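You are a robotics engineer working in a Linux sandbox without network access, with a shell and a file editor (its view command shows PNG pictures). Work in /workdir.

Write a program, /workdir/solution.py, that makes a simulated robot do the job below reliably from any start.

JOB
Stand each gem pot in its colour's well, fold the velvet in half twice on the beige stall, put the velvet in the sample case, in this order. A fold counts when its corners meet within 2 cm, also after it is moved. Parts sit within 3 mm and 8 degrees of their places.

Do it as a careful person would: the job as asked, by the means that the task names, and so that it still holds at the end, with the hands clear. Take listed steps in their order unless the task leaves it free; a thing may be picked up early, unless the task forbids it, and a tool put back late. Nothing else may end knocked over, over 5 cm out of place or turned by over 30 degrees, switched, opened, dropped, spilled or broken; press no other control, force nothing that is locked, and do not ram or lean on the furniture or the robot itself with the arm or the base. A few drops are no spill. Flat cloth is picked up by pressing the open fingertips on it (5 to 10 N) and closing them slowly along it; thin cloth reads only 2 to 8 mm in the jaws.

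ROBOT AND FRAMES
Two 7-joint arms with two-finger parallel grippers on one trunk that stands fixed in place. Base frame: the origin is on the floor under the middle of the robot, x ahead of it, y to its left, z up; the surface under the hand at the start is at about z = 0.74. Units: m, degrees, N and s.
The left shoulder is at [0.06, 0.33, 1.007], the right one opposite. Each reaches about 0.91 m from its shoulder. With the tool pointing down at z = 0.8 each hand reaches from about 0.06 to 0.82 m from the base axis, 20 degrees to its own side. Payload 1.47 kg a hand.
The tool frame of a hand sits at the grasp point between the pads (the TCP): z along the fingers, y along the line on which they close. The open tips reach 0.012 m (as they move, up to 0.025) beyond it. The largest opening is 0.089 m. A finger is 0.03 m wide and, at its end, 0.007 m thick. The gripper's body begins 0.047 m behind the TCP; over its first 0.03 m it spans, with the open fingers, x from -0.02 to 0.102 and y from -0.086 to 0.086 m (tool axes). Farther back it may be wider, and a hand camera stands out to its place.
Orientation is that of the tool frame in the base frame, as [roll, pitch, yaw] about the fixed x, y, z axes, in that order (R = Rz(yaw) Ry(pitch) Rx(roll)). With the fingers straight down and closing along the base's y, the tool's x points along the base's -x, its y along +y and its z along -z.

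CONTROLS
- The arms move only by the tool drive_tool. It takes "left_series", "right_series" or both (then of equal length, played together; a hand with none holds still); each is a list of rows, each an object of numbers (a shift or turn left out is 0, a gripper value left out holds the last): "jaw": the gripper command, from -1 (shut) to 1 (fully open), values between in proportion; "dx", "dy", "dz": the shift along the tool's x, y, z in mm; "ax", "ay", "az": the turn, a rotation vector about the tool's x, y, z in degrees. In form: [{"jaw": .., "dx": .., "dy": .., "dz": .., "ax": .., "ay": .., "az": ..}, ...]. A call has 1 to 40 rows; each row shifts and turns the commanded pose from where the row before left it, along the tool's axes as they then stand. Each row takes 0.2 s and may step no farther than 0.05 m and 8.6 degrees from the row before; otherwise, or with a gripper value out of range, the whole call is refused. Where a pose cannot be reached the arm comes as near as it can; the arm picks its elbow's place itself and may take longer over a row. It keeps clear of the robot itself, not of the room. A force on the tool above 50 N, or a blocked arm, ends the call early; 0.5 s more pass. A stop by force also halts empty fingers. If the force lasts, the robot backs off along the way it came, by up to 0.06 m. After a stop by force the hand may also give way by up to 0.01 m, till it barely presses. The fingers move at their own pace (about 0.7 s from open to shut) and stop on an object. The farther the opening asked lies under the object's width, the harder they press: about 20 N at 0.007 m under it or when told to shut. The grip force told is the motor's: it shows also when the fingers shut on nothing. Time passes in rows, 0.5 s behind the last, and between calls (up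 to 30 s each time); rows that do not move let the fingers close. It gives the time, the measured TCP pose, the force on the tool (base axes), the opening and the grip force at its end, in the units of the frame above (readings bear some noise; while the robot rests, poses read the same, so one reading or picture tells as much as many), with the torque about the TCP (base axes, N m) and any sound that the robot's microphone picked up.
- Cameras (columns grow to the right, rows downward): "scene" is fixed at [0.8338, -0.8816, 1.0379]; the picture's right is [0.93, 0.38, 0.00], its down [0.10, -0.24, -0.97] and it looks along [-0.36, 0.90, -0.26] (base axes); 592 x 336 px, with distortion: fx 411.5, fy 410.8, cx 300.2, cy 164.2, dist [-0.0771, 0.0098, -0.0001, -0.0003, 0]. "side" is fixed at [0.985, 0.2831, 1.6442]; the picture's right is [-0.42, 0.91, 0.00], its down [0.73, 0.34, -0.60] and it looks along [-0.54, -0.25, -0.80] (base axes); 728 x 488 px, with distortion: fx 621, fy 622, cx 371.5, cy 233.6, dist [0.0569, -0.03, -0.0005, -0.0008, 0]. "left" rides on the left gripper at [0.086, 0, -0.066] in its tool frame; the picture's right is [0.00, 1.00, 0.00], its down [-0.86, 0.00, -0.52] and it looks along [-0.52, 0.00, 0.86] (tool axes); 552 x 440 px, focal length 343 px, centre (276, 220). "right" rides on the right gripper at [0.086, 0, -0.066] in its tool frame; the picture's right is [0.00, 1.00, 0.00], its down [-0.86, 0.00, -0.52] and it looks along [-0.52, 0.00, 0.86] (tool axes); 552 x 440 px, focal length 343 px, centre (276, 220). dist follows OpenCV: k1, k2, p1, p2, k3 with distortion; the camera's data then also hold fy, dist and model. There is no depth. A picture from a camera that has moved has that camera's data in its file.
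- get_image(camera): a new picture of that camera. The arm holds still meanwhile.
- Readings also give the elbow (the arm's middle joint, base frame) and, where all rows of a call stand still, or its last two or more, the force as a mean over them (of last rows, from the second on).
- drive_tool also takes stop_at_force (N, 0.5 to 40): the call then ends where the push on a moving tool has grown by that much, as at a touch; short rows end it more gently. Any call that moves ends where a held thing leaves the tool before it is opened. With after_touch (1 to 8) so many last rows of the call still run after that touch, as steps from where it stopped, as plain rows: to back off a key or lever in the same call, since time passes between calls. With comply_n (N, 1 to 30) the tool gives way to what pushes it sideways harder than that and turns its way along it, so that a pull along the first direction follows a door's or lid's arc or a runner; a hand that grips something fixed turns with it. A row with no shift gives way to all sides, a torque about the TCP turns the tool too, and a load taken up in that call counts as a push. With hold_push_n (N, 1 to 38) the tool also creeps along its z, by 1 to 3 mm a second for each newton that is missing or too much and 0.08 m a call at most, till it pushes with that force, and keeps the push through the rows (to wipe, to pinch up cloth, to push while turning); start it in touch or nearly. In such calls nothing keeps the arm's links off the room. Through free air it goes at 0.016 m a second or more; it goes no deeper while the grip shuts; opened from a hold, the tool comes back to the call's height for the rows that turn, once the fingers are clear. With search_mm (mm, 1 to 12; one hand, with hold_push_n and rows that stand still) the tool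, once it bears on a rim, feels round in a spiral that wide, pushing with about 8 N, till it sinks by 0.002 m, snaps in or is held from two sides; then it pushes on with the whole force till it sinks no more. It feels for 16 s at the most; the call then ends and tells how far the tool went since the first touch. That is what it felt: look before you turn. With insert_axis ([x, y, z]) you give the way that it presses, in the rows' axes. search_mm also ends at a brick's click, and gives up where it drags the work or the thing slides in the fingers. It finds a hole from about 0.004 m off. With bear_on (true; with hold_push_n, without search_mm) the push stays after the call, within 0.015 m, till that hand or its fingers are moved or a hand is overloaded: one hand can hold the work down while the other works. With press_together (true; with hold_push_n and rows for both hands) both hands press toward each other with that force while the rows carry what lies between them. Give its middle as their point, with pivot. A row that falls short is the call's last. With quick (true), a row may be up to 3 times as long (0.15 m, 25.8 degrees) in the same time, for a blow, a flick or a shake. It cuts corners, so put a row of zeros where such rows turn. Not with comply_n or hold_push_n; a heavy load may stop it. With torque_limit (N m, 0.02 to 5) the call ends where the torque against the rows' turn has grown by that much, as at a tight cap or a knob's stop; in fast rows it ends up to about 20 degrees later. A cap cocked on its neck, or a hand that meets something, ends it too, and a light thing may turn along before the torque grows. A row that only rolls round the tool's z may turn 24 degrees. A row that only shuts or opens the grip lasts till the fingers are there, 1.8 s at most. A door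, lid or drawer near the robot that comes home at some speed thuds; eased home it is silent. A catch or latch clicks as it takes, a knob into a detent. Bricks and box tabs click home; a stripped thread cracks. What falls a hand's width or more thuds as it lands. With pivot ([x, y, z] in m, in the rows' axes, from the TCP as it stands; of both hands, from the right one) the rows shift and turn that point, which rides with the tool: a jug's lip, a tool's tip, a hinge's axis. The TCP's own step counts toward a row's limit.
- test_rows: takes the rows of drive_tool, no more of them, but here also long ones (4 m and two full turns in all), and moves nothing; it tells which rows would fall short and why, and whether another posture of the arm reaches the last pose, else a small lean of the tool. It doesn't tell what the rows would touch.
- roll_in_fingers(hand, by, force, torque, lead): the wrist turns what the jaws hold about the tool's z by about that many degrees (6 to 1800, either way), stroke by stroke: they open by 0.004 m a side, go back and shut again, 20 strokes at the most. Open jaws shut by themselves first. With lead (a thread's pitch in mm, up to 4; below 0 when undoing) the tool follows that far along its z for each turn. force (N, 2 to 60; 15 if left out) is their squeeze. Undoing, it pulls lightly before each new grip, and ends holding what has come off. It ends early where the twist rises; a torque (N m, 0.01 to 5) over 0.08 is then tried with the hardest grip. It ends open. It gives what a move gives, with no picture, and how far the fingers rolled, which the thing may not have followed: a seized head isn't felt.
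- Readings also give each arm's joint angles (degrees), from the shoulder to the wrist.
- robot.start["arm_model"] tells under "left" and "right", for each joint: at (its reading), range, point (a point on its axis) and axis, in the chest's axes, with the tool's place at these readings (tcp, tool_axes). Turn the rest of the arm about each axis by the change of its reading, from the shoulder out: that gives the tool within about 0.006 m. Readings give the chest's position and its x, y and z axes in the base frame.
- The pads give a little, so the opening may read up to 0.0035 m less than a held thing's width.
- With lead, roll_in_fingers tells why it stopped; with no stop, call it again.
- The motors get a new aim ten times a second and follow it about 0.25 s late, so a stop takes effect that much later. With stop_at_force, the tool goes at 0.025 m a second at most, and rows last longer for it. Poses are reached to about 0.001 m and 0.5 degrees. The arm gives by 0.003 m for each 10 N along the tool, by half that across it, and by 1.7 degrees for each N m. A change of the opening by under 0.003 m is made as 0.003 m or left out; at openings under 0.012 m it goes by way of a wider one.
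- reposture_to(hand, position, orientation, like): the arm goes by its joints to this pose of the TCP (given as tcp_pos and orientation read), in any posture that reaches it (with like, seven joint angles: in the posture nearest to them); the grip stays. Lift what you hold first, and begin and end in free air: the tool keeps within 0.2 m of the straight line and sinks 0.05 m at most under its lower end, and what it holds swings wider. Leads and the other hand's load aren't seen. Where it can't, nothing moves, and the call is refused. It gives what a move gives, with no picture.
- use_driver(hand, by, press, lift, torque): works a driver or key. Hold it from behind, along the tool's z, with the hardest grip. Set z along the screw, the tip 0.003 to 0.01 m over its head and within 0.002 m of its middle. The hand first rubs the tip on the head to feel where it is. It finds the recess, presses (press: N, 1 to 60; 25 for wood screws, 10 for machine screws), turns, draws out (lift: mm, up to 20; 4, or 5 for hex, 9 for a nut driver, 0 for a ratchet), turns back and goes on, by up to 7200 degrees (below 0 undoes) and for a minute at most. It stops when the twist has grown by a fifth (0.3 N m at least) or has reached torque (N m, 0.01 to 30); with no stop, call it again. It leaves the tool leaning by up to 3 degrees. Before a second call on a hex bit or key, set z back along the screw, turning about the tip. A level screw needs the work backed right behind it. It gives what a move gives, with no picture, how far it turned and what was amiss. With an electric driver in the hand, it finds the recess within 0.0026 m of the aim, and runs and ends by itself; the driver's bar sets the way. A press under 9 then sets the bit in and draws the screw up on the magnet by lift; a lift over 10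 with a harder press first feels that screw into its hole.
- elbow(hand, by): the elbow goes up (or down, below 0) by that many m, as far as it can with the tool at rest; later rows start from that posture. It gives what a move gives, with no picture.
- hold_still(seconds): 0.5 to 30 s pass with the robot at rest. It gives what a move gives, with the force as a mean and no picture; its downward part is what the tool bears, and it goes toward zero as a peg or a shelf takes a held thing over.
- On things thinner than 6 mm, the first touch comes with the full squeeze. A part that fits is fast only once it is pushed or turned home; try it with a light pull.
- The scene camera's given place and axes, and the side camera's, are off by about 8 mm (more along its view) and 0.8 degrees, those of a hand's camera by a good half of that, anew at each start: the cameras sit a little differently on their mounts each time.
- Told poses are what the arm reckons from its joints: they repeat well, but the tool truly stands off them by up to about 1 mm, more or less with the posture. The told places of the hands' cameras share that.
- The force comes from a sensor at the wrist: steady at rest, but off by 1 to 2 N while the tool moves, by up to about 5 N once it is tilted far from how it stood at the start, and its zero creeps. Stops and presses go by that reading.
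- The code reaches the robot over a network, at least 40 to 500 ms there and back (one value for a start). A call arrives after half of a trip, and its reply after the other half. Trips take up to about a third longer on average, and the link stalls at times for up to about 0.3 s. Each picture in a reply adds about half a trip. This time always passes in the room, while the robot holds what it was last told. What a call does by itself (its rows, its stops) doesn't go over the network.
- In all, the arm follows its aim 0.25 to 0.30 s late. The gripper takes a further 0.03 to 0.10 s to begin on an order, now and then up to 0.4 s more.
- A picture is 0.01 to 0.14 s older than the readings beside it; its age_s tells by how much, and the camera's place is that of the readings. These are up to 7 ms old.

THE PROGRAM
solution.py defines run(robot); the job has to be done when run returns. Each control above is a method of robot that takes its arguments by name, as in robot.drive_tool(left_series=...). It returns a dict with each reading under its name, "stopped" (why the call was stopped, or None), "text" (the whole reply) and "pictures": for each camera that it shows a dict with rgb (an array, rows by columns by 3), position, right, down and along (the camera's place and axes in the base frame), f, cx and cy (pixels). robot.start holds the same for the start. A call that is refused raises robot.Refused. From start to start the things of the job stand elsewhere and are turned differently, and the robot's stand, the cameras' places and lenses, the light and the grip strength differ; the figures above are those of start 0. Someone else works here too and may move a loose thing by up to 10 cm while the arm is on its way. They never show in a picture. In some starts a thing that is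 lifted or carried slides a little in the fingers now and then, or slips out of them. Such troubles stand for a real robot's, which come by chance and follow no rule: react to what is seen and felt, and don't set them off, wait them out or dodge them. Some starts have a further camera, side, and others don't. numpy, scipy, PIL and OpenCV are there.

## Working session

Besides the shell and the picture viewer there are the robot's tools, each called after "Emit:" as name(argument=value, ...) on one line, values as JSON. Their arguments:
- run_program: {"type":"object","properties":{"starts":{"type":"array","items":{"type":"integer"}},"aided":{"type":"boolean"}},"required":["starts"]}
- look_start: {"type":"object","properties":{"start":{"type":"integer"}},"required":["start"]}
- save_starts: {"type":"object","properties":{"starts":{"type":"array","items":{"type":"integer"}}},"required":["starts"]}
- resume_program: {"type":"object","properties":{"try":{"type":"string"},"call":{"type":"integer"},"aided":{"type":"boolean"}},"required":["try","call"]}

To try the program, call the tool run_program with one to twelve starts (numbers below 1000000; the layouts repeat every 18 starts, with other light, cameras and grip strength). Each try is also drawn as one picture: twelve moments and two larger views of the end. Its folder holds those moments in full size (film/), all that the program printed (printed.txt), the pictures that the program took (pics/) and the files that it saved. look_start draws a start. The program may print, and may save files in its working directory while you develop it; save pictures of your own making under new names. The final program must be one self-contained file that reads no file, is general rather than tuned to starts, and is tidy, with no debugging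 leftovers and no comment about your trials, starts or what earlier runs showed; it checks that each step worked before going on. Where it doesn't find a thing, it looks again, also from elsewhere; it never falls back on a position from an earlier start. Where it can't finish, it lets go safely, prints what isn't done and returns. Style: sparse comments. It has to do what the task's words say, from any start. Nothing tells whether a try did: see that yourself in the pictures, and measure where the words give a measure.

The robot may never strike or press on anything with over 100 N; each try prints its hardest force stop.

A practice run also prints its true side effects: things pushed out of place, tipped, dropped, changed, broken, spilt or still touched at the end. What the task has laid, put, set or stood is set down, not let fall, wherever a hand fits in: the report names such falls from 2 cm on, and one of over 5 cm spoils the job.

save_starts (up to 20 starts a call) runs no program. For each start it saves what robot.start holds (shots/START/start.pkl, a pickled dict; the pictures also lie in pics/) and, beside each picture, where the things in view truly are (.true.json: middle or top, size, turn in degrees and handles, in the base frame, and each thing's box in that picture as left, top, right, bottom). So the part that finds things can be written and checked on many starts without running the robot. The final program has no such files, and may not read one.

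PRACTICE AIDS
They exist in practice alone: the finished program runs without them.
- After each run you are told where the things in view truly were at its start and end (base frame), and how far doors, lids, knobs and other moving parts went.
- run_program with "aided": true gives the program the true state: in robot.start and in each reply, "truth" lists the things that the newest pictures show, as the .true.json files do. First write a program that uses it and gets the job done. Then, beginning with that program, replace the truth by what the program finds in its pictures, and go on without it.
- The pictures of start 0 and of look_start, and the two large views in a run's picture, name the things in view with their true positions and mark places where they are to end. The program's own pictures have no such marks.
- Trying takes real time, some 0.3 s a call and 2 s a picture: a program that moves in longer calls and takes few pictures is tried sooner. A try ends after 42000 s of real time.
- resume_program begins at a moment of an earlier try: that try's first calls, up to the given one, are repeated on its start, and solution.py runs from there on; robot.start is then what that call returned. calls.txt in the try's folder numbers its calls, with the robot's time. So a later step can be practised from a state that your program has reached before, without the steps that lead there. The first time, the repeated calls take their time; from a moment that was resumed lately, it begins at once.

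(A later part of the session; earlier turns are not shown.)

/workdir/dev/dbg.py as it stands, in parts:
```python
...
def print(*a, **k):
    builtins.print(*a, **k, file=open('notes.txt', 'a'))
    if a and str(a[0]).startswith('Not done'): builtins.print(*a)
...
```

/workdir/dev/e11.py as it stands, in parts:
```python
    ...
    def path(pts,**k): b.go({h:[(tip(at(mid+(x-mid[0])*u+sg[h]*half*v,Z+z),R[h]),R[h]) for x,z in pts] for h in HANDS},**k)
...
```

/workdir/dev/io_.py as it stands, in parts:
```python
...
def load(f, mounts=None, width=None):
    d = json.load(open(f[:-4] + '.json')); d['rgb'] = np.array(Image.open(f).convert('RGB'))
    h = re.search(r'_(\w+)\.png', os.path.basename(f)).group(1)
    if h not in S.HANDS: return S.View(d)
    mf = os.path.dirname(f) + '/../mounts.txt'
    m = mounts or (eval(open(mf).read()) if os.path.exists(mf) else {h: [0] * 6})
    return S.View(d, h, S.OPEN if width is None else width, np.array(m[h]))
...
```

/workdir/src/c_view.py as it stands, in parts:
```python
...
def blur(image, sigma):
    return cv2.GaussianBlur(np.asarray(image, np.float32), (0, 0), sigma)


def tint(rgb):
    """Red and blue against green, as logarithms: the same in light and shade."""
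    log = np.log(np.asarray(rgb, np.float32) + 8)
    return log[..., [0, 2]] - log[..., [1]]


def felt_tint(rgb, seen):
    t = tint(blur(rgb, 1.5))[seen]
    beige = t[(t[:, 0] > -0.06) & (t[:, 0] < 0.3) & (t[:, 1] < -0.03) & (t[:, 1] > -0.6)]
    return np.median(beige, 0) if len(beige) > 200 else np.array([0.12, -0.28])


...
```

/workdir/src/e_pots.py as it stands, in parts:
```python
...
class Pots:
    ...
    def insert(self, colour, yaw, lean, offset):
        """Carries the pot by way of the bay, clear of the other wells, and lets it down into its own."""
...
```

```bash
cd /workdir; cat src/e_pots.py
```

```text
# ---------------------------------------------------------------- the stall

class Stall:
    """What is known of the stall: found by looking round, and checked again before each use."""

    def __init__(self, rig):
        self.rig = rig
        first = [View(p, c if c in HANDS else None) for c, p in rig.robot.start['pictures'].items()]
        rig.park('left')
        self.case = self.seek_case(first)
        self.views = self.calibrate([view for view in first if view.hand])
        self.measure_case(self.views)
        self.wells = read_tags(self.views, self.case)
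        self.near, self.end = self.seek_rims()
        print('rims', mm(self.spot(0, 0) - self.case.middle), round(self.near.way, 1), round(self.end.way, 1))  #D

    def spot(self, inward, along):
        """The place so far from the stall's near edge and from its left end."""
        return self.near.crossing(self.end.point, self.end.way + 90) - inward * self.near.out - along * self.end.out

    def within(self, points):
        """Whether the points lie on the free part of the stall."""
        return (np.abs(self.near.beyond(points) + 0.285) < 0.285) & (np.abs(self.end.beyond(points) + 0.6) < 0.6)

    def seek_rims(self):
        """The stall's near edge and its left end."""
        near = end = None
        for x, y in ((0.02, 0.82), (0.08, 0.72), (-0.02, 0.92), (0.15, 0.85), (0, 0.6)):
            for view in self.rig.look('left', self.case.middle + (x, y, 0), 0, 20, 0.4):
                near, end = near or find_rim(view, 180), end or find_rim(view, 90)
            if near and end:
                self.rig.park('left')
                return near, end
        raise Trouble("the stall's edges were not found")

    def seek_case(self, views):
        for y in (-0.3, -0.1, -0.5, None):
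            score, case = find_case(views)
            if score > 0.2:
                return case
            if y is not None:
                views = views + self.rig.look('right', (0.5, y), 0, 20, 0.45)
        raise Trouble('the sample case was not found')

    def calibrate(self, views):
        rig = self.rig
        targets = {'right': self.case.point(0.12, 0.2), 'left': self.case.point(0.12, 0.74)}
        sides = {'right': [(0, 20, 0.43), (75, 5, 0.32), (0, 0, 0.21), (-90, 15, 0.38)],
                 'left': [(-75, 5, 0.32), (0, 0, 0.21), (90, 15, 0.38)]}
        for attempt in range(3):
            for hand in HANDS:
                for side in sides[hand]:
                    views = views + rig.look(hand, targets[hand] + attempt * np.array([0.03, 0.04, 0]), *side)
                if hand == 'left':
                    rig.park(hand)
            rig.mounts, support = fit_mounts(views, self.case.point(0.2, 0.3), lambda p: self.case.clearance(p) < 0.03)
            open('mounts.txt', 'w').write(repr({h: m.tolist() for h, m in rig.mounts.items()}))  #D
            if min(support.values()) >= 3:
                return views
        raise Trouble('the hand cameras could not be calibrated')

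    def measure_case(self, views, filled=()):
        """Finds the case exactly, looking for it anew if it has been moved."""
        for attempt in range(3):
            for view in sorted(views, key=lambda v: np.linalg.norm(v.eye - self.case.point(0, 0, TABLE)))[:4]:
                case = fit_case(view, self.case, filled)
                if case and self.tags_in_row(view, case):
                    self.case = case
                    return
            wide = self.rig.look('right', self.case.point(0.08, 0), (0, -60, 40)[attempt], 15, 0.46)
            self.case = self.seek_case(wide)
            views = wide + self.rig.look('right', self.case.point(0, 0), -90, 12, 0.28)
        raise Trouble('the wells were not found')

    def watch_case(self):
        """Measures the filled case from its right, which leaves the way over it free."""
        self.measure_case(self.rig.look('right', self.case.point(0.03, 0), 90, 60, 0.4), range(5))

    @staticmethod
    def tags_in_row(view, case):
        """Guards against a fit that is off by a whole well."""
        beside = np.array([[case.point(0.022, (k - 2) * WELL_PITCH, BLOCK_TOP) for k in (0, 4)]])
        felt, seen = view.sample(beside, shades(view)['felt'])
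        return not (felt * seen > 0.6).any()


# ---------------------------------------------------------------- the pots

class Pots:
    HAND = 'right'
    AJAR = 0.046
    STANDING, SEATED = TABLE + POT_HEIGHT, CASE_FLOOR + POT_HEIGHT
    CARRIED = SEATED + POT_HEIGHT + 0.008

    def __init__(self, stall):
        self.stall, self.rig = stall, stall.rig
        self.loose, self.done = {}, set()
        self.survey(stall.views)

    def filled(self):
        return [self.stall.wells[colour] for colour in self.done]

    def seat(self, colour):
        return at(self.stall.case.well(self.stall.wells[colour]), self.SEATED)

    def survey(self, views):
        """Notes the pots that these views show standing on the felt."""
        case = self.stall.case
        for colour in set(COLOURS) - self.done:
            p, score = spot_lid(views, colour, Grid(case.point(0.2, 0.25), (0.28, 0.5), 0.002), self.STANDING - LID_HEIGHT / 2,
                                lambda p: (case.clearance(p) > 0.008) & self.stall.within(p))
            if score > 0.25:
                self.loose[colour] = Pot(at(p, self.STANDING))

    def ground(self, points, colour):
        """The height of what stands under these points, this pot aside."""
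        z = self.stall.case.height(points)
        for pot in [Pot(self.seat(c)) for c in self.done] + [pot for c, pot in self.loose.items() if c != colour]:
            over = np.linalg.norm((points - pot.middle)[..., :2], axis=-1) < POT_RADIUS + 0.007 * (pot.tilt > 0)
            z = np.maximum(z, over * (pot.middle[2] + POT_HEIGHT / 2))
        return z

    def settled(self, pot, colour):
        """A pot that nearly stands or nearly lies does so exactly, on whatever is under it."""
        floors = self.ground(pot.middle + Grid((0, 0), 0.006, 0.003).points(0).reshape(-1, 3), colour)
        rests = (0, UP, POT_HEIGHT / 2), (90, toward(heading(pot.axis)), POT_RADIUS), (180, -UP, POT_HEIGHT / 2)
        for tilt, axis, height in rests:
            middle = pot.top - LID_HEIGHT / 2 * pot.axis - (POT_HEIGHT - LID_HEIGHT) / 2 * axis
            z = min(floors + height, key=lambda z: abs(z - middle[2]))
            if abs(pot.tilt - tilt) < 18:
                return Pot(at(middle, z if abs(z - middle[2]) < 0.005 else middle[2]) + POT_HEIGHT / 2 * axis, axis)
        return pot

    def seated(self):
        """The pots whose lids are seen just where they belong, from both ends of the row of wells."""
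        views = [view for yaw, lean in ((90, 0), (-90, 0), (-90, 12))
                 for view in self.rig.look(self.HAND, self.stall.case.middle, yaw, lean, 0.28)]
        self.stall.measure_case(views[-1:], range(5))
        seated = set()
        for colour in COLOURS:
            fits = [fit_lid(view, colour, self.seat(colour)) for view in views]
            off, found = np.mean([(gap(top, self.seat(colour)), found) for top, found in fits], 0)
            print('  ', colour, mm(off, 1), round(found, 2), end='' if colour != 'black' else '\n')  #D
            if off < 0.003 and found > 0.4:
                seated.add(colour)
        return seated

    def seek(self, colour, near):
        """Looks for a pot that was moved or has fallen: in its well, near this place, then all over the stall."""
        stall = self.stall
        if gap(near, self.seat(colour)) < 0.08 and colour in self.seated():
            self.loose[colour] = Pot(self.seat(colour))
            return
        places = [stall.case.point(x, y) for y in (0, 0.2, -0.18, 0.4, 0.6) for x in (0.2, 0.02, 0.38)]
        for target in [near] + sorted(places, key=lambda p: gap(p, near)):
            for _ in range(3):
                views = self.rig.look_round(self.HAND, target, 0.27)
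                pot = len(views) > 1 and find_pot(views, colour, stall.case, Grid(target, 0.24, 0.003),
                                                  lambda p: stall.within(p) & (p[..., 2] > self.ground(p, colour) + 0.002))
                if not pot:
                    break
                pot_error(self.rig, colour, pot, self.settled(pot, colour), 0)  #D
                if gap(pot.middle, target) < 0.06:
                    self.survey(views)
                    self.loose[colour] = self.settled(pot, colour)
                    return
                target = pot.middle
        raise Trouble(f'the {colour} pot was not found')

    @staticmethod
    def holding(top, yaw, lean):
        """The pose in which the fingers hold the lid of an upright pot."""
        R, a = pointing(yaw, lean), np.radians(lean)
        beyond = (0.012 - 0.015 * np.sin(a)) / np.cos(a)
        return by_tips(top - 0.006 * UP + R.apply([0, 0, beyond]), R, 2 * POT_RADIUS), R

    def room(self, colour, p, R):
        """How far the opened fingers of a hand in this pose stay from the other pots and the case."""
        tips = p + R.apply([0, 0, tip_length(self.AJAR)])
        for margin in (0.012, 0.008, 0.004, 0.001, -0.003):
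            across = np.linspace(POT_RADIUS + 0.003, self.AJAR / 2 + 0.008 + margin, 6)
            along = np.linspace(-1, 1, 9) * (0.015 + margin)
            points = tips + R.apply(list(itertools.product(along, np.r_[across, -across], (0, -0.02))))
            if (np.maximum(points[:, 2], tips[2] - 0.004) > self.ground(points, colour)).all():
                return margin
        return -0.01

    def plan(self, colour):
        """The yaw and lean to take a pot with: as upright as its distance allows, and clear of its neighbours."""
        top = self.loose[colour].top
        options = [(lean + 0.08 * abs(yaw + 90) - 3000 * self.room(colour, *self.holding(top, yaw, lean)), yaw, lean)
                   for lean in (0, 12, 24, 36, 45) for yaw in range(-135, 106, 15)]
        for _, yaw, lean in sorted(options):
            if all(self.rig.reaches(self.HAND, *self.holding(top + z * UP, yaw, lean)) for z in (0, 0.1)):
                return yaw, lean
        raise Trouble(f'the {colour} pot is out of reach')

    def has_pot(self):
        return 0.024 < self.rig.width(self.HAND) < 0.037

    def clasp(self, on):
        """Comes down round a pot and closes on it; lets go and rises if that fails."""
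        rig, hand = self.rig, self.HAND
        rig.move(hand, *[(on[0] + 0.035 * UP, on[1], self.AJAR)] * 2, on, step=0.005, stop_at_force=8)
        if rig.pose(hand)[0][2] < on[0][2] + 0.003:
            rig.trim({hand: on})
            rig.move(hand, *[(*rig.aim[hand], w) for w in (0.038, 0.031, 0.02, 0.02)])
            if self.has_pot():
                return True
        rig.grip([hand], self.AJAR)
        rig.rise(hand)
        return False

    def pick(self, colour):
        """Takes an upright pot; gives the yaw, the lean and what the hand is off by, or None."""
        rig, hand, planned = self.rig, self.HAND, self.loose[colour].top
        yaw, lean = self.plan(colour)
        if not rig.travel(hand, *self.holding(planned + 0.055 * UP, yaw, lean), 0.07):
            raise Trouble(f'the hand cannot get to the {colour} pot')
        top, found = fit_lid(rig.picture(hand), colour, planned)
        print(colour, yaw, lean, 'lid', mm(top - true_pot(rig, colour), 1)[:2], round(found, 2), 'moved', mm(gap(top, planned)))  #D
        on = self.holding(top, yaw, lean)
        if found > 0.6 and self.clasp(on):
            return yaw, lean, rig.pose(hand)[0] - on[0]
        return None

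    def insert(self, colour, yaw, lean, offset):
        """Carries the pot by way of the bay, clear of the other wells, and lets it down into its own."""
        rig, hand, stall = self.rig, self.HAND, self.stall
        start, k = self.loose[colour].top, stall.wells[colour]
        turns = sorted((-90, 90), key=lambda a: abs(a - yaw)) + [-120, 120, -60, 60]
        yaws = [stall.case.yaw + a for a in turns]
        end = next((a for a in yaws if rig.reaches(hand, *self.holding(self.seat(colour), a, lean))), yaws[0])

        def over_well(z, back=0.):
            top = at(stall.case.well(k), z) + spin(end - yaw).apply(offset) - back * toward(end)
            return self.holding(top, end, lean)

        self.colour = colour  #D
        high = max(self.CARRIED, start[2] + 0.012)
        way = [stall.case.point(*np.clip(stall.case.own(p)[:2], (0.06, -0.085), (0.22, 0.085)), self.CARRIED)
               for p in (start, stall.case.well(k) - 0.02 * toward(end))]
        rig.move(hand, self.holding(at(start, high), yaw, lean), *[self.holding(p, end, lean) for p in way],
                 *[over_well(self.CARRIED, 0.02)] * 2, step=0.025)
        in_hand(rig, colour, 'carried')  #D
        if not self.has_pot():
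            return False
        hidden = [j for j in range(5) if (stall.case.well(j) - stall.case.well(k)) @ toward(end) < -0.01]
        case = fit_case(rig.picture(hand), stall.case, self.filled() + hidden, reach=0.008)
        print('   case', case and (mm(case.well(k) - true_well(rig, k), 1)[:2], round(case.yaw, 1)), 'was', mm(stall.case.well(k) - true_well(rig, k), 1)[:2])  #D
        if case:
            stall.case = case
        else:
            stall.measure_case(rig.look(hand, stall.case.middle, -90, 12, 0.28), self.filled())
            if not rig.travel(hand, *over_well(self.CARRIED)) and self.has_pot():
                raise Trouble('the wells are out of reach')
        return not rig.move(hand, over_well(self.CARRIED), step=0.01) and self.sink(*over_well(self.SEATED))

    def sink(self, home, R):
        """Lowers the pot; where it meets the well's rim, the wrist's moment tells which way to shift it."""
        rig, hand = self.rig, self.HAND
        lever = -POT_HEIGHT * UP + R.apply([0, 0, tip_length(2 * POT_RADIUS) - 0.018])
        height = 0.016
        for _ in range(10):
            above = home + (height + 0.005) * UP, R
            rig.move(hand, (at(rig.aim[hand][0], above[0][2]), R), above, above, step=0.01)
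            rig.trim({hand: above}, 0.0003)
            idle = rig.load(hand)
            print('   pot-well', mm(true_pot(rig, self.colour) - true_well(rig, self.stall.wells[self.colour]), 1)[:2], end=' ')  #D
            if self.has_pot():
                rig.move(hand, (home - 0.005 * UP, R), step=0.0012, stop_at_force=3)
            if self.has_pot():
                rig.drive({hand: [rig.row()] * 12}, hold_push_n=5, insert_axis=R.inv().apply(-UP).tolist())
            height = rig.pose(hand)[0][2] - home[2]
            print('depth', mm(rig.pose(hand)[0] - home, 1), end=' ' if height > 0.008 else '\n')  #D
            if height < 0.008 or not self.has_pot():
                return self.has_pot()
            force, moment = rig.load(hand) - idle
            rim = np.cross(UP, moment - np.cross(lever, force))
            print('load', force.round(2), 'rim', mm(rim)[:2])  #D
            home = home - 0.0009 * toward(heading(rim))
        return False

    def righting(self, colour):
        """The poses that take a toppled pot and set it down in the bay: upright, or else lying handily."""
        pot, arm, options = self.loose[colour], self.rig.arms[self.HAND], []

        def pose(p, R):
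            return by_tips(p + R.apply([0, 0, 0.006]), R, 2 * POT_RADIUS), R

        headings = range(-180, 180, 30) if pot.tilt == 180 else [heading(pot.axis)]
        grips = [(turn, lean, 0.004 * pot.axis * (pot.tilt < 120)) for turn in (0, 180) for lean in (-20, -10, 0, 15, 30, 45)]
        grips += [(turn, lean, up * UP) for turn in (90, -90) for lean, up in ((0, 0), (-20, 0), (20, 0), (40, 0), (0, 0.0165))]
        for along, (turn, lean, shift) in itertools.product(headings, grips):
            on = pose(pot.middle + shift, pointing(along + turn, lean))
            cramped = 2000 * shift[2] - 15000 * min(self.room(colour, *on), 0.004)
            for tilt in (0, 10, 20, 90, 100, 110):
                R = Rot.from_rotvec((tilt - pot.tilt) * toward(along + 90), degrees=True) * on[1]
                x, y, z = R.as_matrix()[2]
                if abs(y) < 0.1 and -21 < heading((-z, x)) < 61:
                    options.append((cramped + tilt + 0.1 * abs(lean) + 0.01 * abs(wrap(along + turn)), on, spin(-along) * R, tilt))
        for _, on, R, tilt in sorted(options, key=lambda option: option[0]):
            for way in (-90, 90, -45, 45):
                off = pose(at(self.stall.case.bay(), CASE_FLOOR + (0.016 if tilt > 45 else 0.023)), spin(way) * R)
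                joints = [arm.solve(p + z * UP, S) for z in (0, 0.1) for p, S in (on, off)]
                if all(q is not None and abs(q[6]) < 160 for q in joints) and abs(joints[0][6] - joints[1][6]) < 200:
                    print('  righting', round(pot.tilt), '->', tilt, way, mm(self.room(colour, *on)), np.round(on[1].as_matrix()[2], 2))  #D
                    return on, ((on[0] + off[0]) / 2, Rot.from_matrix(arm.forward(np.radians(joints[0] + joints[1]) / 2)[1])), off
        raise Trouble(f'the {colour} pot lies out of reach')

    def stand_up(self, colour):
        rig, hand = self.rig, self.HAND
        on, halfway, off = self.righting(colour)
        if not rig.travel(hand, on[0] + 0.06 * UP, on[1], self.AJAR):
            raise Trouble(f'the hand cannot get to the {colour} pot')
        if self.clasp(on):
            rig.move(hand, *[(at(p, self.CARRIED + 0.01), R) for p, R in (on, halfway, off, off)], step=0.025)
            in_hand(rig, colour, 'turned')  #D
            if self.has_pot() and gap(rig.pose(hand)[0], off[0]) > 0.006:
                rig.travel(hand, off[0] + 0.04 * UP, off[1])
            rig.set_down(hand)

    def stow(self, colour):
        rig, hand = self.rig, self.HAND
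        for _ in range(12):
            pot, seated = self.loose[colour], False
            if pot.tilt:
                self.stand_up(colour)
            elif np.linalg.norm(pot.top - self.seat(colour)) < 0.005:
                seated = True
            elif grasp := self.pick(colour):
                seated = self.insert(colour, *grasp)
                rig.grip([hand], 0.042)
            rig.rise(hand)
            if seated:
                del self.loose[colour]
                return
            self.seek(colour, rig.pose(hand)[0])
        raise Trouble(f'the {colour} pot could not be stood in its well')

    def handiness(self, colour):
        top = self.loose[colour].top
        return max(self.room(colour, *self.holding(top, yaw, 0)) for yaw in range(0, 180, 15)), -self.stall.case.own(top)[1]

    def run(self):
        for _ in range(3):
            todo = [c for c in COLOURS if c not in self.done]
            for colour in todo:
                if colour not in self.loose:
                    self.seek(colour, self.seat(colour))
            while todo:
                colour = max(todo, key=self.handiness)
                self.stow(colour)
                self.done.add(colour)
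                todo.remove(colour)
            self.done = self.seated()
            if len(self.done) == len(COLOURS):
                return
        raise Trouble('not every pot is seen in its well')
```

```bash
cd /workdir; mkdir -p keep; cp -r runs/068_start2018 runs/068_start2015 keep/; cat dev/io_.py; cat dev/mont.py; python3 dev/mont.py /tmp/m.png 4 480 runs/068_start2018/pics/{000_left,000_right,004_left,007_left,011_left,015_right,018_right,021_right,025_right}.png
```

```text
import json, glob, os, re, sys, numpy as np
from PIL import Image
sys.path.insert(0, '/workdir')
import solution as S
def load(f, mounts=None, width=None):
    d = json.load(open(f[:-4] + '.json')); d['rgb'] = np.array(Image.open(f).convert('RGB'))
    h = re.search(r'_(\w+)\.png', os.path.basename(f)).group(1)
    if h not in S.HANDS: return S.View(d)
    mf = os.path.dirname(f) + '/../mounts.txt'
    m = mounts or (eval(open(mf).read()) if os.path.exists(mf) else {h: [0] * 6})
    return S.View(d, h, S.OPEN if width is None else width, np.array(m[h]))
def truth(start):
    T = {}
    for f in glob.glob(f'/workdir/shots/{start % 18}/pics/*.true.json'):
        t = json.load(open(f))
        for x in (t if isinstance(t, list) else t.get('things', t)):
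            if 'centre' in x: T[x['name']] = x
    return T
import cv2,numpy as np,sys
def mont(ims,cols,w=None):
    if w: ims=[cv2.resize(i,(w,int(i.shape[0]*w/i.shape[1])),interpolation=cv2.INTER_AREA) for i in ims]
    H=max(i.shape[0] for i in ims);W=max(i.shape[1] for i in ims)
    rows=(len(ims)+cols-1)//cols
    o=np.zeros((rows*H,cols*W,3),np.uint8)
    for k,i in enumerate(ims): o[k//cols*H:k//cols*H+i.shape[0],k%cols*W:k%cols*W+i.shape[1]]=i
    return o
if __name__=='__main__':
    out,cols,w=sys.argv[1],int(sys.argv[2]),int(sys.argv[3])
    ims=[]
    for f in sys.argv[4:]:
        i=cv2.imread(f); cv2.putText(i,f[-34:],(3,14),0,0.5,(0,255,255),1); ims.append(i)
    cv2.imwrite(out,mont(ims,cols,w))
```

View /tmp/m.png

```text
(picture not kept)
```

```bash
cd /workdir; cat src/d_find.py; cut -c1-220 runs/068_start2015/calls.txt | sed -n 30,160p
```

```text
# ---------------------------------------------------------------- finding things

COLOURS = ('red', 'yellow', 'green', 'blue', 'black')
POT_RADIUS, POT_HEIGHT, LID_HEIGHT = 0.0147, 0.033, 0.0095
WELL_RADIUS, WELL_PITCH = 0.0158, 0.047
CASE_FLOOR, BLOCK_TOP, WALL_TOP = TABLE + 0.006, TABLE + 0.018, TABLE + 0.03


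def ramp(x, zero, one):
    return np.clip((x - zero) / (one - zero), 0, 1)


def shades(view):
    """For each material, how much each pixel looks like it, with the felt as white balance."""
    if view.shades is None:
        rgb, seen = blur(view.rgb, 0.7), view.clear > 0
        if view.hand is None:
            stall, seen = view.sample(Grid((0.55, 0), (0.15, 0.45), 0.005).points(TABLE))
        else:
            stall = rgb
        felt = felt_tint(stall, seen)
        bare = seen & (np.linalg.norm(tint(stall) - felt, axis=-1) < 0.1)
        level = np.median(stall.mean(-1)[bare]) if bare.sum() > 200 else 140
        r, b = np.moveaxis(tint(rgb) - felt, -1, 0)
        light = np.log((rgb.mean(-1) + 8) / (level + 8))
        s = {'red': ramp(r, 0.3, 0.55) * ramp(b, 0.45, 0.3) * ramp(b, -0.3, -0.15),
             'yellow': ramp(-b - 1.5 * r, 0.08, 0.26) * ramp(r, -0.1, 0),
             'green': ramp(r, -0.15, -0.35) * ramp(b, 0.2, 0.05),
             'blue': ramp(b, 0.3, 0.5) * ramp(r, 0.06, -0.03),
             'black': ramp(light, -0.25, -0.7) * ramp(np.abs(r + 0.03), 0.2, 0.12) * ramp(np.abs(b - 0.18), 0.28, 0.19),
             'white': ramp(light, -0.05, 0.15) * ramp(b, 0.06, 0.14) * ramp(np.abs(r + 0.06), 0.16, 0.1),
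             'velvet': ramp(b, 0.2, 0.45) * ramp(r, -0.05, 0.03),
             'felt': ramp(np.hypot(r, b), 0.16, 0.08) * ramp(light, -0.8, -0.5)}
        s['wood'] = ramp(r - 0.5 * b, 0.1, 0.2) * ramp(b, 0.02, -0.05) * (1 - s['yellow']) * (1 - s['red'])
        view.shades = {name: m.astype(np.float32) for name, m in s.items()}
    return view.shades


class Case:
    """The sample case; its own x runs from the middle well into the bay."""

    def __init__(self, middle, yaw):
        self.middle, self.yaw = at(middle), yaw

    def point(self, x, y, z=0.):
        return self.middle + spin(self.yaw).apply([x, y, z])

    def own(self, points):
        return (np.asarray(points) - self.middle) @ spin(self.yaw).as_matrix()

    def well(self, k):
        return self.point(0, (k - 2) * WELL_PITCH)

    def tag(self, k, x=0., y=0.):
        return self.point(x - 0.029, y + (k - 2) * WELL_PITCH, BLOCK_TOP)

    def bay(self):
        return self.point(0.143, 0)

    def clearance(self, points):
        out = np.abs(self.own(points)[..., :2] - (0.111, 0)) - (0.153, 0.121)
        return np.linalg.norm(np.maximum(out, 0), axis=-1) + np.minimum(out.max(-1), 0)

    def off_bay(self, points):
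        """How far the points are from the bay's middle, along or across the case."""
        return np.abs(self.own(points)[..., :2] - (0.143, 0)).max(-1)

    def height(self, points):
        parts = self.clearance(points) > 0, self.off_bay(points) < 0.113, self.own(points)[..., 0] < 0.03
        return np.select(parts, (TABLE, CASE_FLOOR, BLOCK_TOP), WALL_TOP)


def find_case(views):
    """A rough place: where a wooden block and three thin walls best explain the views."""
    grid = Grid((0.55, -0.1), (0.62, 0.72), 0.005)
    wood = []
    for z in (BLOCK_TOP, WALL_TOP - 0.006):
        samples = [view.sample(grid.points(z), shades(view)['wood']) for view in views]
        total = sum(m * seen for m, seen in samples) / np.maximum(sum(seen * 1. for _, seen in samples), 1)
        wood.append(blur(total, 1))
    felt = np.max([np.prod(view.sample(grid.points(CASE_FLOOR), shades(view)['felt']), 0) for view in views], 0)
    best = 0, None
    for yaw in range(-40, 41, 4):
        x, y, _ = np.moveaxis(Case((0, 0), yaw).own(Grid((0, 0), 0.31, grid.cell).points(0)), -1, 0)
        y, square = np.abs(y), np.maximum(np.abs(x - 0.143), np.abs(y))
        block = (x > -0.02) & (x < 0.028) & (y < 0.12)
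        beside = (np.abs(x) < 0.04) & (np.abs(y - 0.16) < 0.02) | (np.abs(x - 0.06) < 0.015) & (y < 0.08)
        walls = (x > 0.04) & (np.abs(square - 0.118) < 0.006)
        around = (x > 0.04) & (np.abs(np.abs(square - 0.118) - 0.04) < 0.01)
        inside = square < 0.07
        kernels = block / block.sum() - beside / beside.sum(), walls / walls.sum() - around / around.sum(), inside / inside.sum()
        parts = [cv2.filter2D(m.astype(np.float32), -1, k, borderType=cv2.BORDER_CONSTANT) for m, k in zip(wood + [felt], kernels)]
        where, score = peak(np.prod(np.maximum(parts, 0), 0))
        if score > best[0]:
            best = score, Case(grid.place(where), yaw)
    return best


def edge_contrast(view, inner, outer, shifts):
    """How unlike the colours on the two sides of an outline are, for each shift and outline point."""
    a, seen_a = view.sample(inner + shifts[:, None])
    b, seen_b = view.sample(outer + shifts[:, None])
    return np.linalg.norm(a - b, axis=-1), seen_a & seen_b


def fit_case(view, case, filled=(), reach=0.02):
    """The case's exact place, from the edges of its tags and empty wells; None if it isn't there."""
    edge, normal = [], []
    for k in range(5):
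        y = (k - 2) * WELL_PITCH
        if k not in filled:
            normal += [toward(a) for a in range(0, 360, 15)]
            edge += [(0, y, BLOCK_TOP) + WELL_RADIUS * toward(a) for a in range(0, 360, 15)]
        for s, t in itertools.product((1, -1), (-0.7, -0.25, 0.25, 0.7)):
            normal += [(s, 0, 0), (0, s, 0)]
            edge += [(-0.029 + 0.007 * s, y + 0.017 * t, BLOCK_TOP), (-0.029 + 0.007 * t, y + 0.017 * s, BLOCK_TOP)]
    edge, normal = np.array(edge), np.array(normal)
    for half, cell, turns in ((reach, 0.001, np.arange(-5, 5.1, 1)), (0.0015, 0.00025, np.arange(-0.8, 0.81, 0.2))):
        grid, best = Grid(case.middle, half, cell), None
        for yaw in case.yaw + turns:
            inner, outer = (spin(yaw).apply(edge + s * 0.0012 * normal) for s in (-1, 1))
            contrast, seen = edge_contrast(view, inner, outer, grid.points(0).reshape(-1, 3))
            total = (np.sqrt(contrast) * seen).sum(1) / (seen.sum(1) + 10)
            where, score = peak(total.reshape(grid.shape))
            if best is None or score > best[0]:
                k = np.argmax(total)
                best = score, Case(grid.place(where), yaw), contrast[k][seen[k]]
        _, case, contrast = best
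    return case if len(contrast) >= 32 and np.mean(contrast > 15) > 0.8 else None


def read_tags(views, case):
    """Which well each colour belongs in."""
    spots = np.array([[case.tag(k, y=y) for y in (-0.01, 0, 0.01)] for k in range(5)])
    votes = [sum(np.prod(view.sample(spots, shades(view)[c]), 0).mean(1) for view in views) for c in COLOURS]
    return dict(zip(COLOURS, linear_sum_assignment(np.array(votes), maximize=True)[1]))


def spot_lid(views, colour, grid, z, allowed):
    """The place that looks most like a lid of this colour: a patch of its size and no more."""
    points = grid.points(z)
    radius = np.linalg.norm(Grid((0, 0), 0.034, grid.cell).points(0), axis=-1)
    disc, ring = (radius < 0.015).astype(np.float32), (np.abs(radius - 0.029) < 0.004).astype(np.float32)
    total, count = np.zeros(grid.shape), np.zeros(grid.shape)
    for view in views:
        like, seen = view.sample(points, shades(view)[colour])
        ground = view.sample(points, sum(shades(view)[m] for m in ('felt', 'velvet', 'wood')))[0]
        whole = cv2.erode(seen.astype(np.uint8), disc.astype(np.uint8)) > 0
        score = cv2.filter2D(like, -1, disc / disc.sum() - 2 * ring / ring.sum())
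        total += whole * np.maximum(score, 0) * ramp(cv2.filter2D(ground, -1, ring / ring.sum()), 0.1, 0.35)
        count += whole
    where, score = peak(total / (count + 0.3) * allowed(points))
    return at(grid.place(where), z), score


def fit_lid(view, colour, top, reach=0.007):
    """The middle of an upright lid's top, by its outline, and the share of that outline found."""
    normal = np.array([toward(a) for a in range(0, 360, 8)])
    far = normal @ (top - view.eye) > 0
    rim = POT_RADIUS * normal - np.outer(~far, LID_HEIGHT * UP)
    grid = Grid(top, reach, 0.00035)
    shifts = grid.points(top[2]).reshape(-1, 3)
    pixel = normal * np.linalg.norm(top - view.eye) / view.f[0]
    contrast, seen = edge_contrast(view, rim - 1.6 * pixel, rim + 1.6 * pixel, shifts)
    inner, outer = (view.sample(rim + d * pixel + shifts[:, None], shades(view)[colour])[0] for d in (-1.8, 4))
    step = np.maximum(inner - outer, 0) * seen
    total = (np.tanh(contrast / 60) * (step + 0.2 * seen) * np.where(far, 1, 0.5)).sum(1)
    k = np.argmax(total)
    return at(grid.place(peak(total.reshape(grid.shape))[0]), top[2]), float(np.mean((step[k] > 0.15) & (contrast[k] > 15)))


class Pot:
    """A pot's pose: the middle of its top, and its axis from foot to lid."""

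    def __init__(self, top, axis=UP):
        self.top, self.axis = top, axis
        self.middle = top - POT_HEIGHT / 2 * axis
        self.tilt = float(np.degrees(np.arccos(np.clip(axis[2], -1, 1))))


def spot_pot(views, colour, grid, allowed):
    """The point, at whatever height, where the views agree best on a lid, or else on an upturned foot."""
    radius = np.linalg.norm(Grid((0, 0), 0.036, grid.cell).points(0), axis=-1)
    disc, ring = radius < 0.011, np.abs(radius - 0.031) < 0.004
    best = 0, None
    for z, (shade, weight) in itertools.product(TABLE + np.arange(0.016, 0.07, 0.006), ((colour, 1), ('white', 0.28))):
        points = grid.points(z)
        likes = [weight * np.prod(view.sample(points, shades(view)[shade]), 0) for view in views]
        scores = np.sort([cv2.filter2D(like, -1, disc / disc.sum() - 1.5 * ring / ring.sum()) for like in likes], 0)
        where, score = peak(scores[:-1].mean(0) * allowed(points))
        if score > best[0]:
            best = score, at(grid.place(where), z)
    return best


def pot_edges(lids, axes, sight):
    """The edges that pots in these poses show: points, outward normals, lengths, and which bound the lid."""
    lids, axes = lids[:, None], axes[:, None]
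    side = np.cross(axes, sight + 1e-6)
    slant = np.linalg.norm(side, axis=-1, keepdims=True)
    side, facing = side / slant, (axes @ sight)[..., None]
    front, rising = np.cross(side, axes), np.cross(sight, side)
    angles = np.radians(np.arange(7.5, 180, 15))[:, None]
    c, s, top = np.cos(angles), np.sin(angles), LID_HEIGHT / 2
    arcs = (top, -np.sign(facing), 1, True), (-top, 1, -1, True), (top - POT_HEIGHT, np.sign(facing), -1, False)
    parts = [(lids + z * axes + POT_RADIUS * (c * side + near * s * front),
              3.9 * (out * s * rising - out * near * facing * c * side), np.full(12, lid)) for z, near, out, lid in arcs]
    z = top - POT_HEIGHT * np.arange(0.5, 6)[:, None] / 6
    parts += [(lids + z * axes + out * POT_RADIUS * side, 5.6 * out * slant * side + 0 * z, z[:, 0] > -top) for out in (1, -1)]
    points, normals, of_lid = (np.hstack(part) for part in zip(*parts))
    lengths = np.linalg.norm(normals, axis=-1)
    return points, normals / lengths[..., None], lengths, of_lid


def pot_match(views, images, case, lids, axes, reach):
    """How well pots in these poses agree with the views, and the share of each lid's outline that is there."""
    total, found, length = 0, 0, 1
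    for view, image in zip(views, images):
        points, normals, lengths, of_lid = pot_edges(lids, axes, unit(view.eye - lids[0]))
        (inner, a), (outer, b) = (view.sample(points + s * reach * normals, image) for s in (-1, 1))
        step, lengths = inner - outer, lengths * (a & b & (points[..., 2] > case.height(points) - 0.004))
        contrast = np.tanh(np.linalg.norm(step[..., :3], axis=-1) / 50)
        total = total + (lengths * (contrast - 0.4 + np.where(of_lid, step[..., 3] - 0.3, -inner[..., 3]))).sum(1)
        found, length = found + (lengths * step[..., 3])[:, of_lid].sum(1), length + lengths[:, of_lid].sum(1)
    return total, found / length


def fit_pot(views, colour, case, near):
    """The pose of a pot that may stand or lie anyhow, and the share of its lid's outline that was found."""
    steps = np.array(list(itertools.product((0, -1, 1), repeat=5)))
    fits, images = [], [np.dstack([view.rgb, shades(view)[colour]]) for view in views]
    for axis in [UP, -UP] + [unit(toward(a) + z * UP) for z in (0.4, -0.4) for a in range(0, 360, 45)]:
        lid = near - (0.013 - 0.011 * axis[2]) * UP
        for size in (0.004, 0.004, 0.003, 0.002, 0.002, 0.001, 0.001, 0.0005):
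            across = np.linalg.svd(axis[None])[2][1:]
            lids, axes = lid + size * steps[:, :3], axis + 50 * size * steps[:, 3:] @ across
            axes /= np.linalg.norm(axes, axis=1, keepdims=True)
            score, share = pot_match(views, images, case, lids, axes, max(size, 0.0012))
            k = np.argmax(score)
            lid, axis = lids[k], axes[k]
        fits.append((score[k], Pot(lid + LID_HEIGHT / 2 * axis, axis), share[k]))
    return max(fits, key=lambda fit: fit[0])[1:]


def find_pot(views, colour, case, grid, allowed):
    tried = []

    def untried(points):
        return allowed(points) & np.all([np.linalg.norm(points - p, axis=-1) > 0.03 for p in tried], 0)

    for _ in range(4):
        score, p = spot_pot(views, colour, grid, untried)
        if score < 0.12:
            break
        pot, share = fit_pot(views, colour, case, p)
        print('   cand', mm(p), round(score, 2), 'tilt', round(pot.tilt), 'share', round(share, 2))  #D
        if share > (0.15 if pot.tilt > 170 else 0.38) and allowed(pot.middle + 0.002 * UP):
            return pot
        tried.append(p)
    return None


class Outline:
    """The velvet as seen from above; its corners go round anticlockwise."""

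    def __init__(self, mask, seen, grid):
        contour = max(cv2.findContours(mask.astype(np.uint8), cv2.RETR_EXTERNAL, cv2.CHAIN_APPROX_NONE)[0], key=cv2.contourArea)
        index = contour[:, 0, ::-1]
        self.edge = np.c_[grid.place(index), np.zeros(len(index))]
        self.area = cv2.contourArea(contour) * grid.cell ** 2
        self.whole = np.mean(ndimage.minimum_filter(seen, 7, mode='constant')[tuple(index.T)]) > 0.97
        box = cv2.boxPoints(cv2.minAreaRect(index.astype(np.float32)))
        yaw = wrap(heading(box[1] - box[0]), 90)
        self.corners = np.array([self.corner(yaw + a) for a in (135, 225, 315, 45)])
        self.middle = self.corners.mean(0)
        sides = np.roll(self.corners, -1, 0) - self.corners
        self.sides = np.linalg.norm(sides, axis=1)
        self.yaw = heading(sum(spin(90 - 90 * k).apply(side) for k, side in enumerate(sides)))

    def corner(self, way):
        inner = self.edge[np.argmax(self.edge @ toward(way))] - 0.025 * toward(way)
        return self.border(inner, way - 45) + self.border(inner, way + 45) - inner

    def side(self, way):
        """The two corners of the side that faces this way."""
        k = int(round((way - self.yaw) / 90 + 2)) % 4
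        return self.corners[k], self.corners[(k + 1) % 4]

    def border(self, p, way):
        """Where a line through p, going this way, leaves the velvet."""
        along, across = ((self.edge - at(p)) @ toward(a) for a in (way, way + 90))
        near = np.abs(across) <= max(0.008, np.abs(across).min())
        outer = near & (along > along[near].max() - 0.015)
        return at(p) + np.median(along[outer]) * toward(way)

    def shown(self, view):
        """Whether the view still shows the velvet on this outline."""
        inward = self.middle - self.edge
        inward *= 0.014 / np.linalg.norm(inward, axis=1, keepdims=True)
        like, seen = view.sample(self.edge + TABLE * UP + [inward, -inward], shades(view)['velvet'])
        steps = (like[0] - like[1])[seen.all(0)]
        return len(steps) > 20 and np.mean(steps > 0.3) > 0.7


def find_velvet(views, grid, z=TABLE + 0.0015):
    points = grid.points(z)
    total, weight = np.zeros(grid.shape), np.zeros(grid.shape)
    for view in views:
        like, seen = view.sample(points, shades(view)['velvet'])
        trust = seen * (0.3 / np.linalg.norm(points - view.eye, axis=-1)) ** 8
        total += trust * like
        weight += trust
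    mask = ndimage.binary_opening(total > 0.5 * weight)
    if not mask.any():
        return None
    outline = Outline(mask, weight > 0, grid)
    return outline if outline.area > 0.006 else None


class Rim:
    """An edge of the stall: a point on it and the way that leads out over it."""

    def __init__(self, point, way):
        self.point, self.way, self.out = at(point), way, toward(way)

    def beyond(self, p):
        return (np.asarray(p) - self.point) @ self.out

    def crossing(self, p, way):
        return at(p) - self.beyond(at(p)) / (toward(way) @ self.out) * toward(way)


def find_rim(view, way):
    """The stall's edge that faces about this way: where the felt's wooden border ends."""
    s = shades(view)
    points = Grid(view.eye, 0.4, 0.002).points(TABLE)
    step = np.ones(points.shape[:2], bool)
    for offset, image in ((-0.04, s['felt'] + s['velvet']), (-0.004, s['wood']), (0.004, 1 - s['wood'] - s['felt'] - s['velvet'])):
        like, seen = view.sample(points + offset * toward(way), image)
        step &= seen & (like > 0.5)
    points, on = points[step], []
    for angle in range(way - 12, way + 13):
        along = points @ toward(angle)
        counts, bins = np.histogram(along, np.arange(-1.2, 1.2, 0.004))
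        on = max(on, points[np.abs(along - bins[np.argmax(counts)] - 0.002) < 0.008], key=len)
    if len(on) < 150:
        return None
    along = np.linalg.svd(on - on.mean(0), full_matrices=False)[2][0]
    return Rim(on.mean(0), way + wrap(heading(along) - 90 - way, 180))
30 55.9 s get_image
31 59.5 s drive_tool
32 61.6 s drive_tool
33 64.6 s drive_tool
34 64.8 s get_image
35 66.0 s drive_tool
36 67.7 s drive_tool
37 68.6 s drive_tool
38 69.5 s drive_tool
39 74.0 s drive_tool
40 77.0 s drive_tool
41 78.7 s drive_tool
42 80.0 s drive_tool
43 82.0 s reposture_to
44 83.1 s drive_tool
45 83.2 s get_image
46 86.8 s drive_tool
47 87.7 s drive_tool
48 88.6 s drive_tool
49 90.4 s drive_tool
50 91.7 s drive_tool
51 93.0 s drive_tool
52 94.0 s reposture_to
53 95.5 s drive_tool
54 95.6 s get_image
55 98.2 s reposture_to
56 98.4 s get_image
57 100.9 s reposture_to
58 101.1 s get_image
59 107.7 s reposture_to
60 107.8 s get_image
61 110.5 s reposture_to
62 110.6 s get_image
63 113.2 s reposture_to
64 113.3 s get_image
65 120.5 s reposture_to
66 121.6 s drive_tool
67 121.8 s get_image
68 125.3 s drive_tool
69 127.2 s drive_tool
70 130.9 s drive_tool
71 131.0 s get_image
72 132.3 s drive_tool
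73 133.9 s drive_tool
74 136.8 s drive_tool
75 139.9 s drive_tool
76 141.6 s drive_tool
77 142.8 s drive_tool
78 145.1 s reposture_to
79 147.0 s drive_tool
80 147.1 s get_image
81 150.7 s drive_tool
82 152.8 s drive_tool
83 156.5 s drive_tool
84 156.6 s get_image
85 157.9 s drive_tool
86 159.6 s drive_tool
87 160.5 s drive_tool
88 161.4 s drive_tool
89 162.7 s drive_tool
90 163.7 s drive_tool
91 168.1 s reposture_to
92 169.5 s drive_tool
93 169.7 s get_image
94 173.8 s reposture_to
95 173.9 s get_image
96 175.3 s reposture_to
97 175.5 s get_image
98 177.3 s reposture_to
99 177.4 s get_image
100 180.0 s reposture_to
101 180.2 s get_image
102 182.7 s reposture_to
103 182.8 s get_image
104 188.0 s reposture_to
105 189.1 s drive_tool
106 192.8 s drive_tool
107 193.9 s drive_tool
108 195.0 s drive_tool
109 197.4 s reposture_to
110 198.9 s drive_tool
111 199.1 s get_image
112 203.2 s reposture_to
113 203.3 s get_image
114 204.6 s reposture_to
115 204.7 s get_image
116 206.6 s reposture_to
117 206.7 s get_image
118 209.3 s reposture_to
119 209.4 s get_image
120 212.1 s reposture_to
121 212.2 s get_image
122 217.2 s reposture_to
123 218.3 s drive_tool
124 221.8 s drive_tool
125 222.9 s drive_tool
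126 223.9 s drive_tool
127 226.4 s reposture_to
128 227.8 s drive_tool
129 228.0 s get_image
130 232.1 s reposture_to
131 232.2 s get_image
132 234.3 s reposture_to
133 234.5 s get_image
134 236.4 s reposture_to
135 236.5 s get_image
136 239.1 s reposture_to
137 239.2 s get_image
138 241.7 s reposture_to
139 241.8 s get_image
140 247.2 s reposture_to
141 248.2 s drive_tool
142 251.8 s drive_tool
143 252.9 s drive_tool
144 254.2 s drive_tool
145 256.6 s reposture_to
146 258.1 s drive_tool
147 258.2 s get_image
148 262.3 s reposture_to
149 262.4 s get_image
150 263.8 s reposture_to
151 263.9 s get_image
152 265.7 s reposture_to
153 265.8 s get_image
154 268.4 s reposture_to
155 268.6 s get_image
156 271.1 s reposture_to
157 271.2 s get_image
158 276.5 s reposture_to
159 277.5 s drive_tool
160 281.1 s drive_tool
```

```bash
cd /workdir; cat > dev/t_tint.py <<'E'
import sys; sys.path.insert(0,'dev')
from io_ import *
import glob
for f in sorted(glob.glob('keep/068_start2018/pics/0[0-2]*t.png')):
    v=load(f); seen=v.clear>0
    t=S.tint(S.blur(v.rgb,1.5))[seen]
    H,xe,ye=np.histogram2d(t[:,0],t[:,1],[np.arange(-.5,.5,.02),np.arange(-.8,.3,.02)])
    H=S.blur(H,1.5); i=np.unravel_index(H.argmax(),H.shape)
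    print(f[-14:], S.felt_tint(v.rgb,seen).round(2), 'mode', round(xe[i[0]]+.01,2), round(ye[i[1]]+.01,2))
E
python3 dev/t_tint.py; ls shots | wc -l; ls runs | wc -l; ls -d runs/*/pics | wc -l
python3 dev/mont.py /tmp/m.png 4 480 keep/068_start2015/pics/{083,088,099,104,115,117,119,122,124,126,136,138}_right.png
```

```text
s/000_left.png [ 0.07 -0.19] mode 0.07 -0.21
/000_right.png [ 0.07 -0.24] mode -0.11 -0.09
s/004_left.png [ 0.03 -0.13] mode 0.03 -0.13
s/007_left.png [ 0.03 -0.12] mode 0.03 -0.13
s/011_left.png [ 0.04 -0.14] mode 0.03 -0.13
/015_right.png [ 0.08 -0.23] mode -0.11 -0.09
/018_right.png [ 0.12 -0.31] mode -0.11 -0.09
/021_right.png [ 0.11 -0.28] mode -0.11 -0.09
/025_right.png [ 0.05 -0.19] mode -0.11 -0.09
s/028_left.png [ 0.03 -0.14] mode 0.03 -0.13
18
237
33
```

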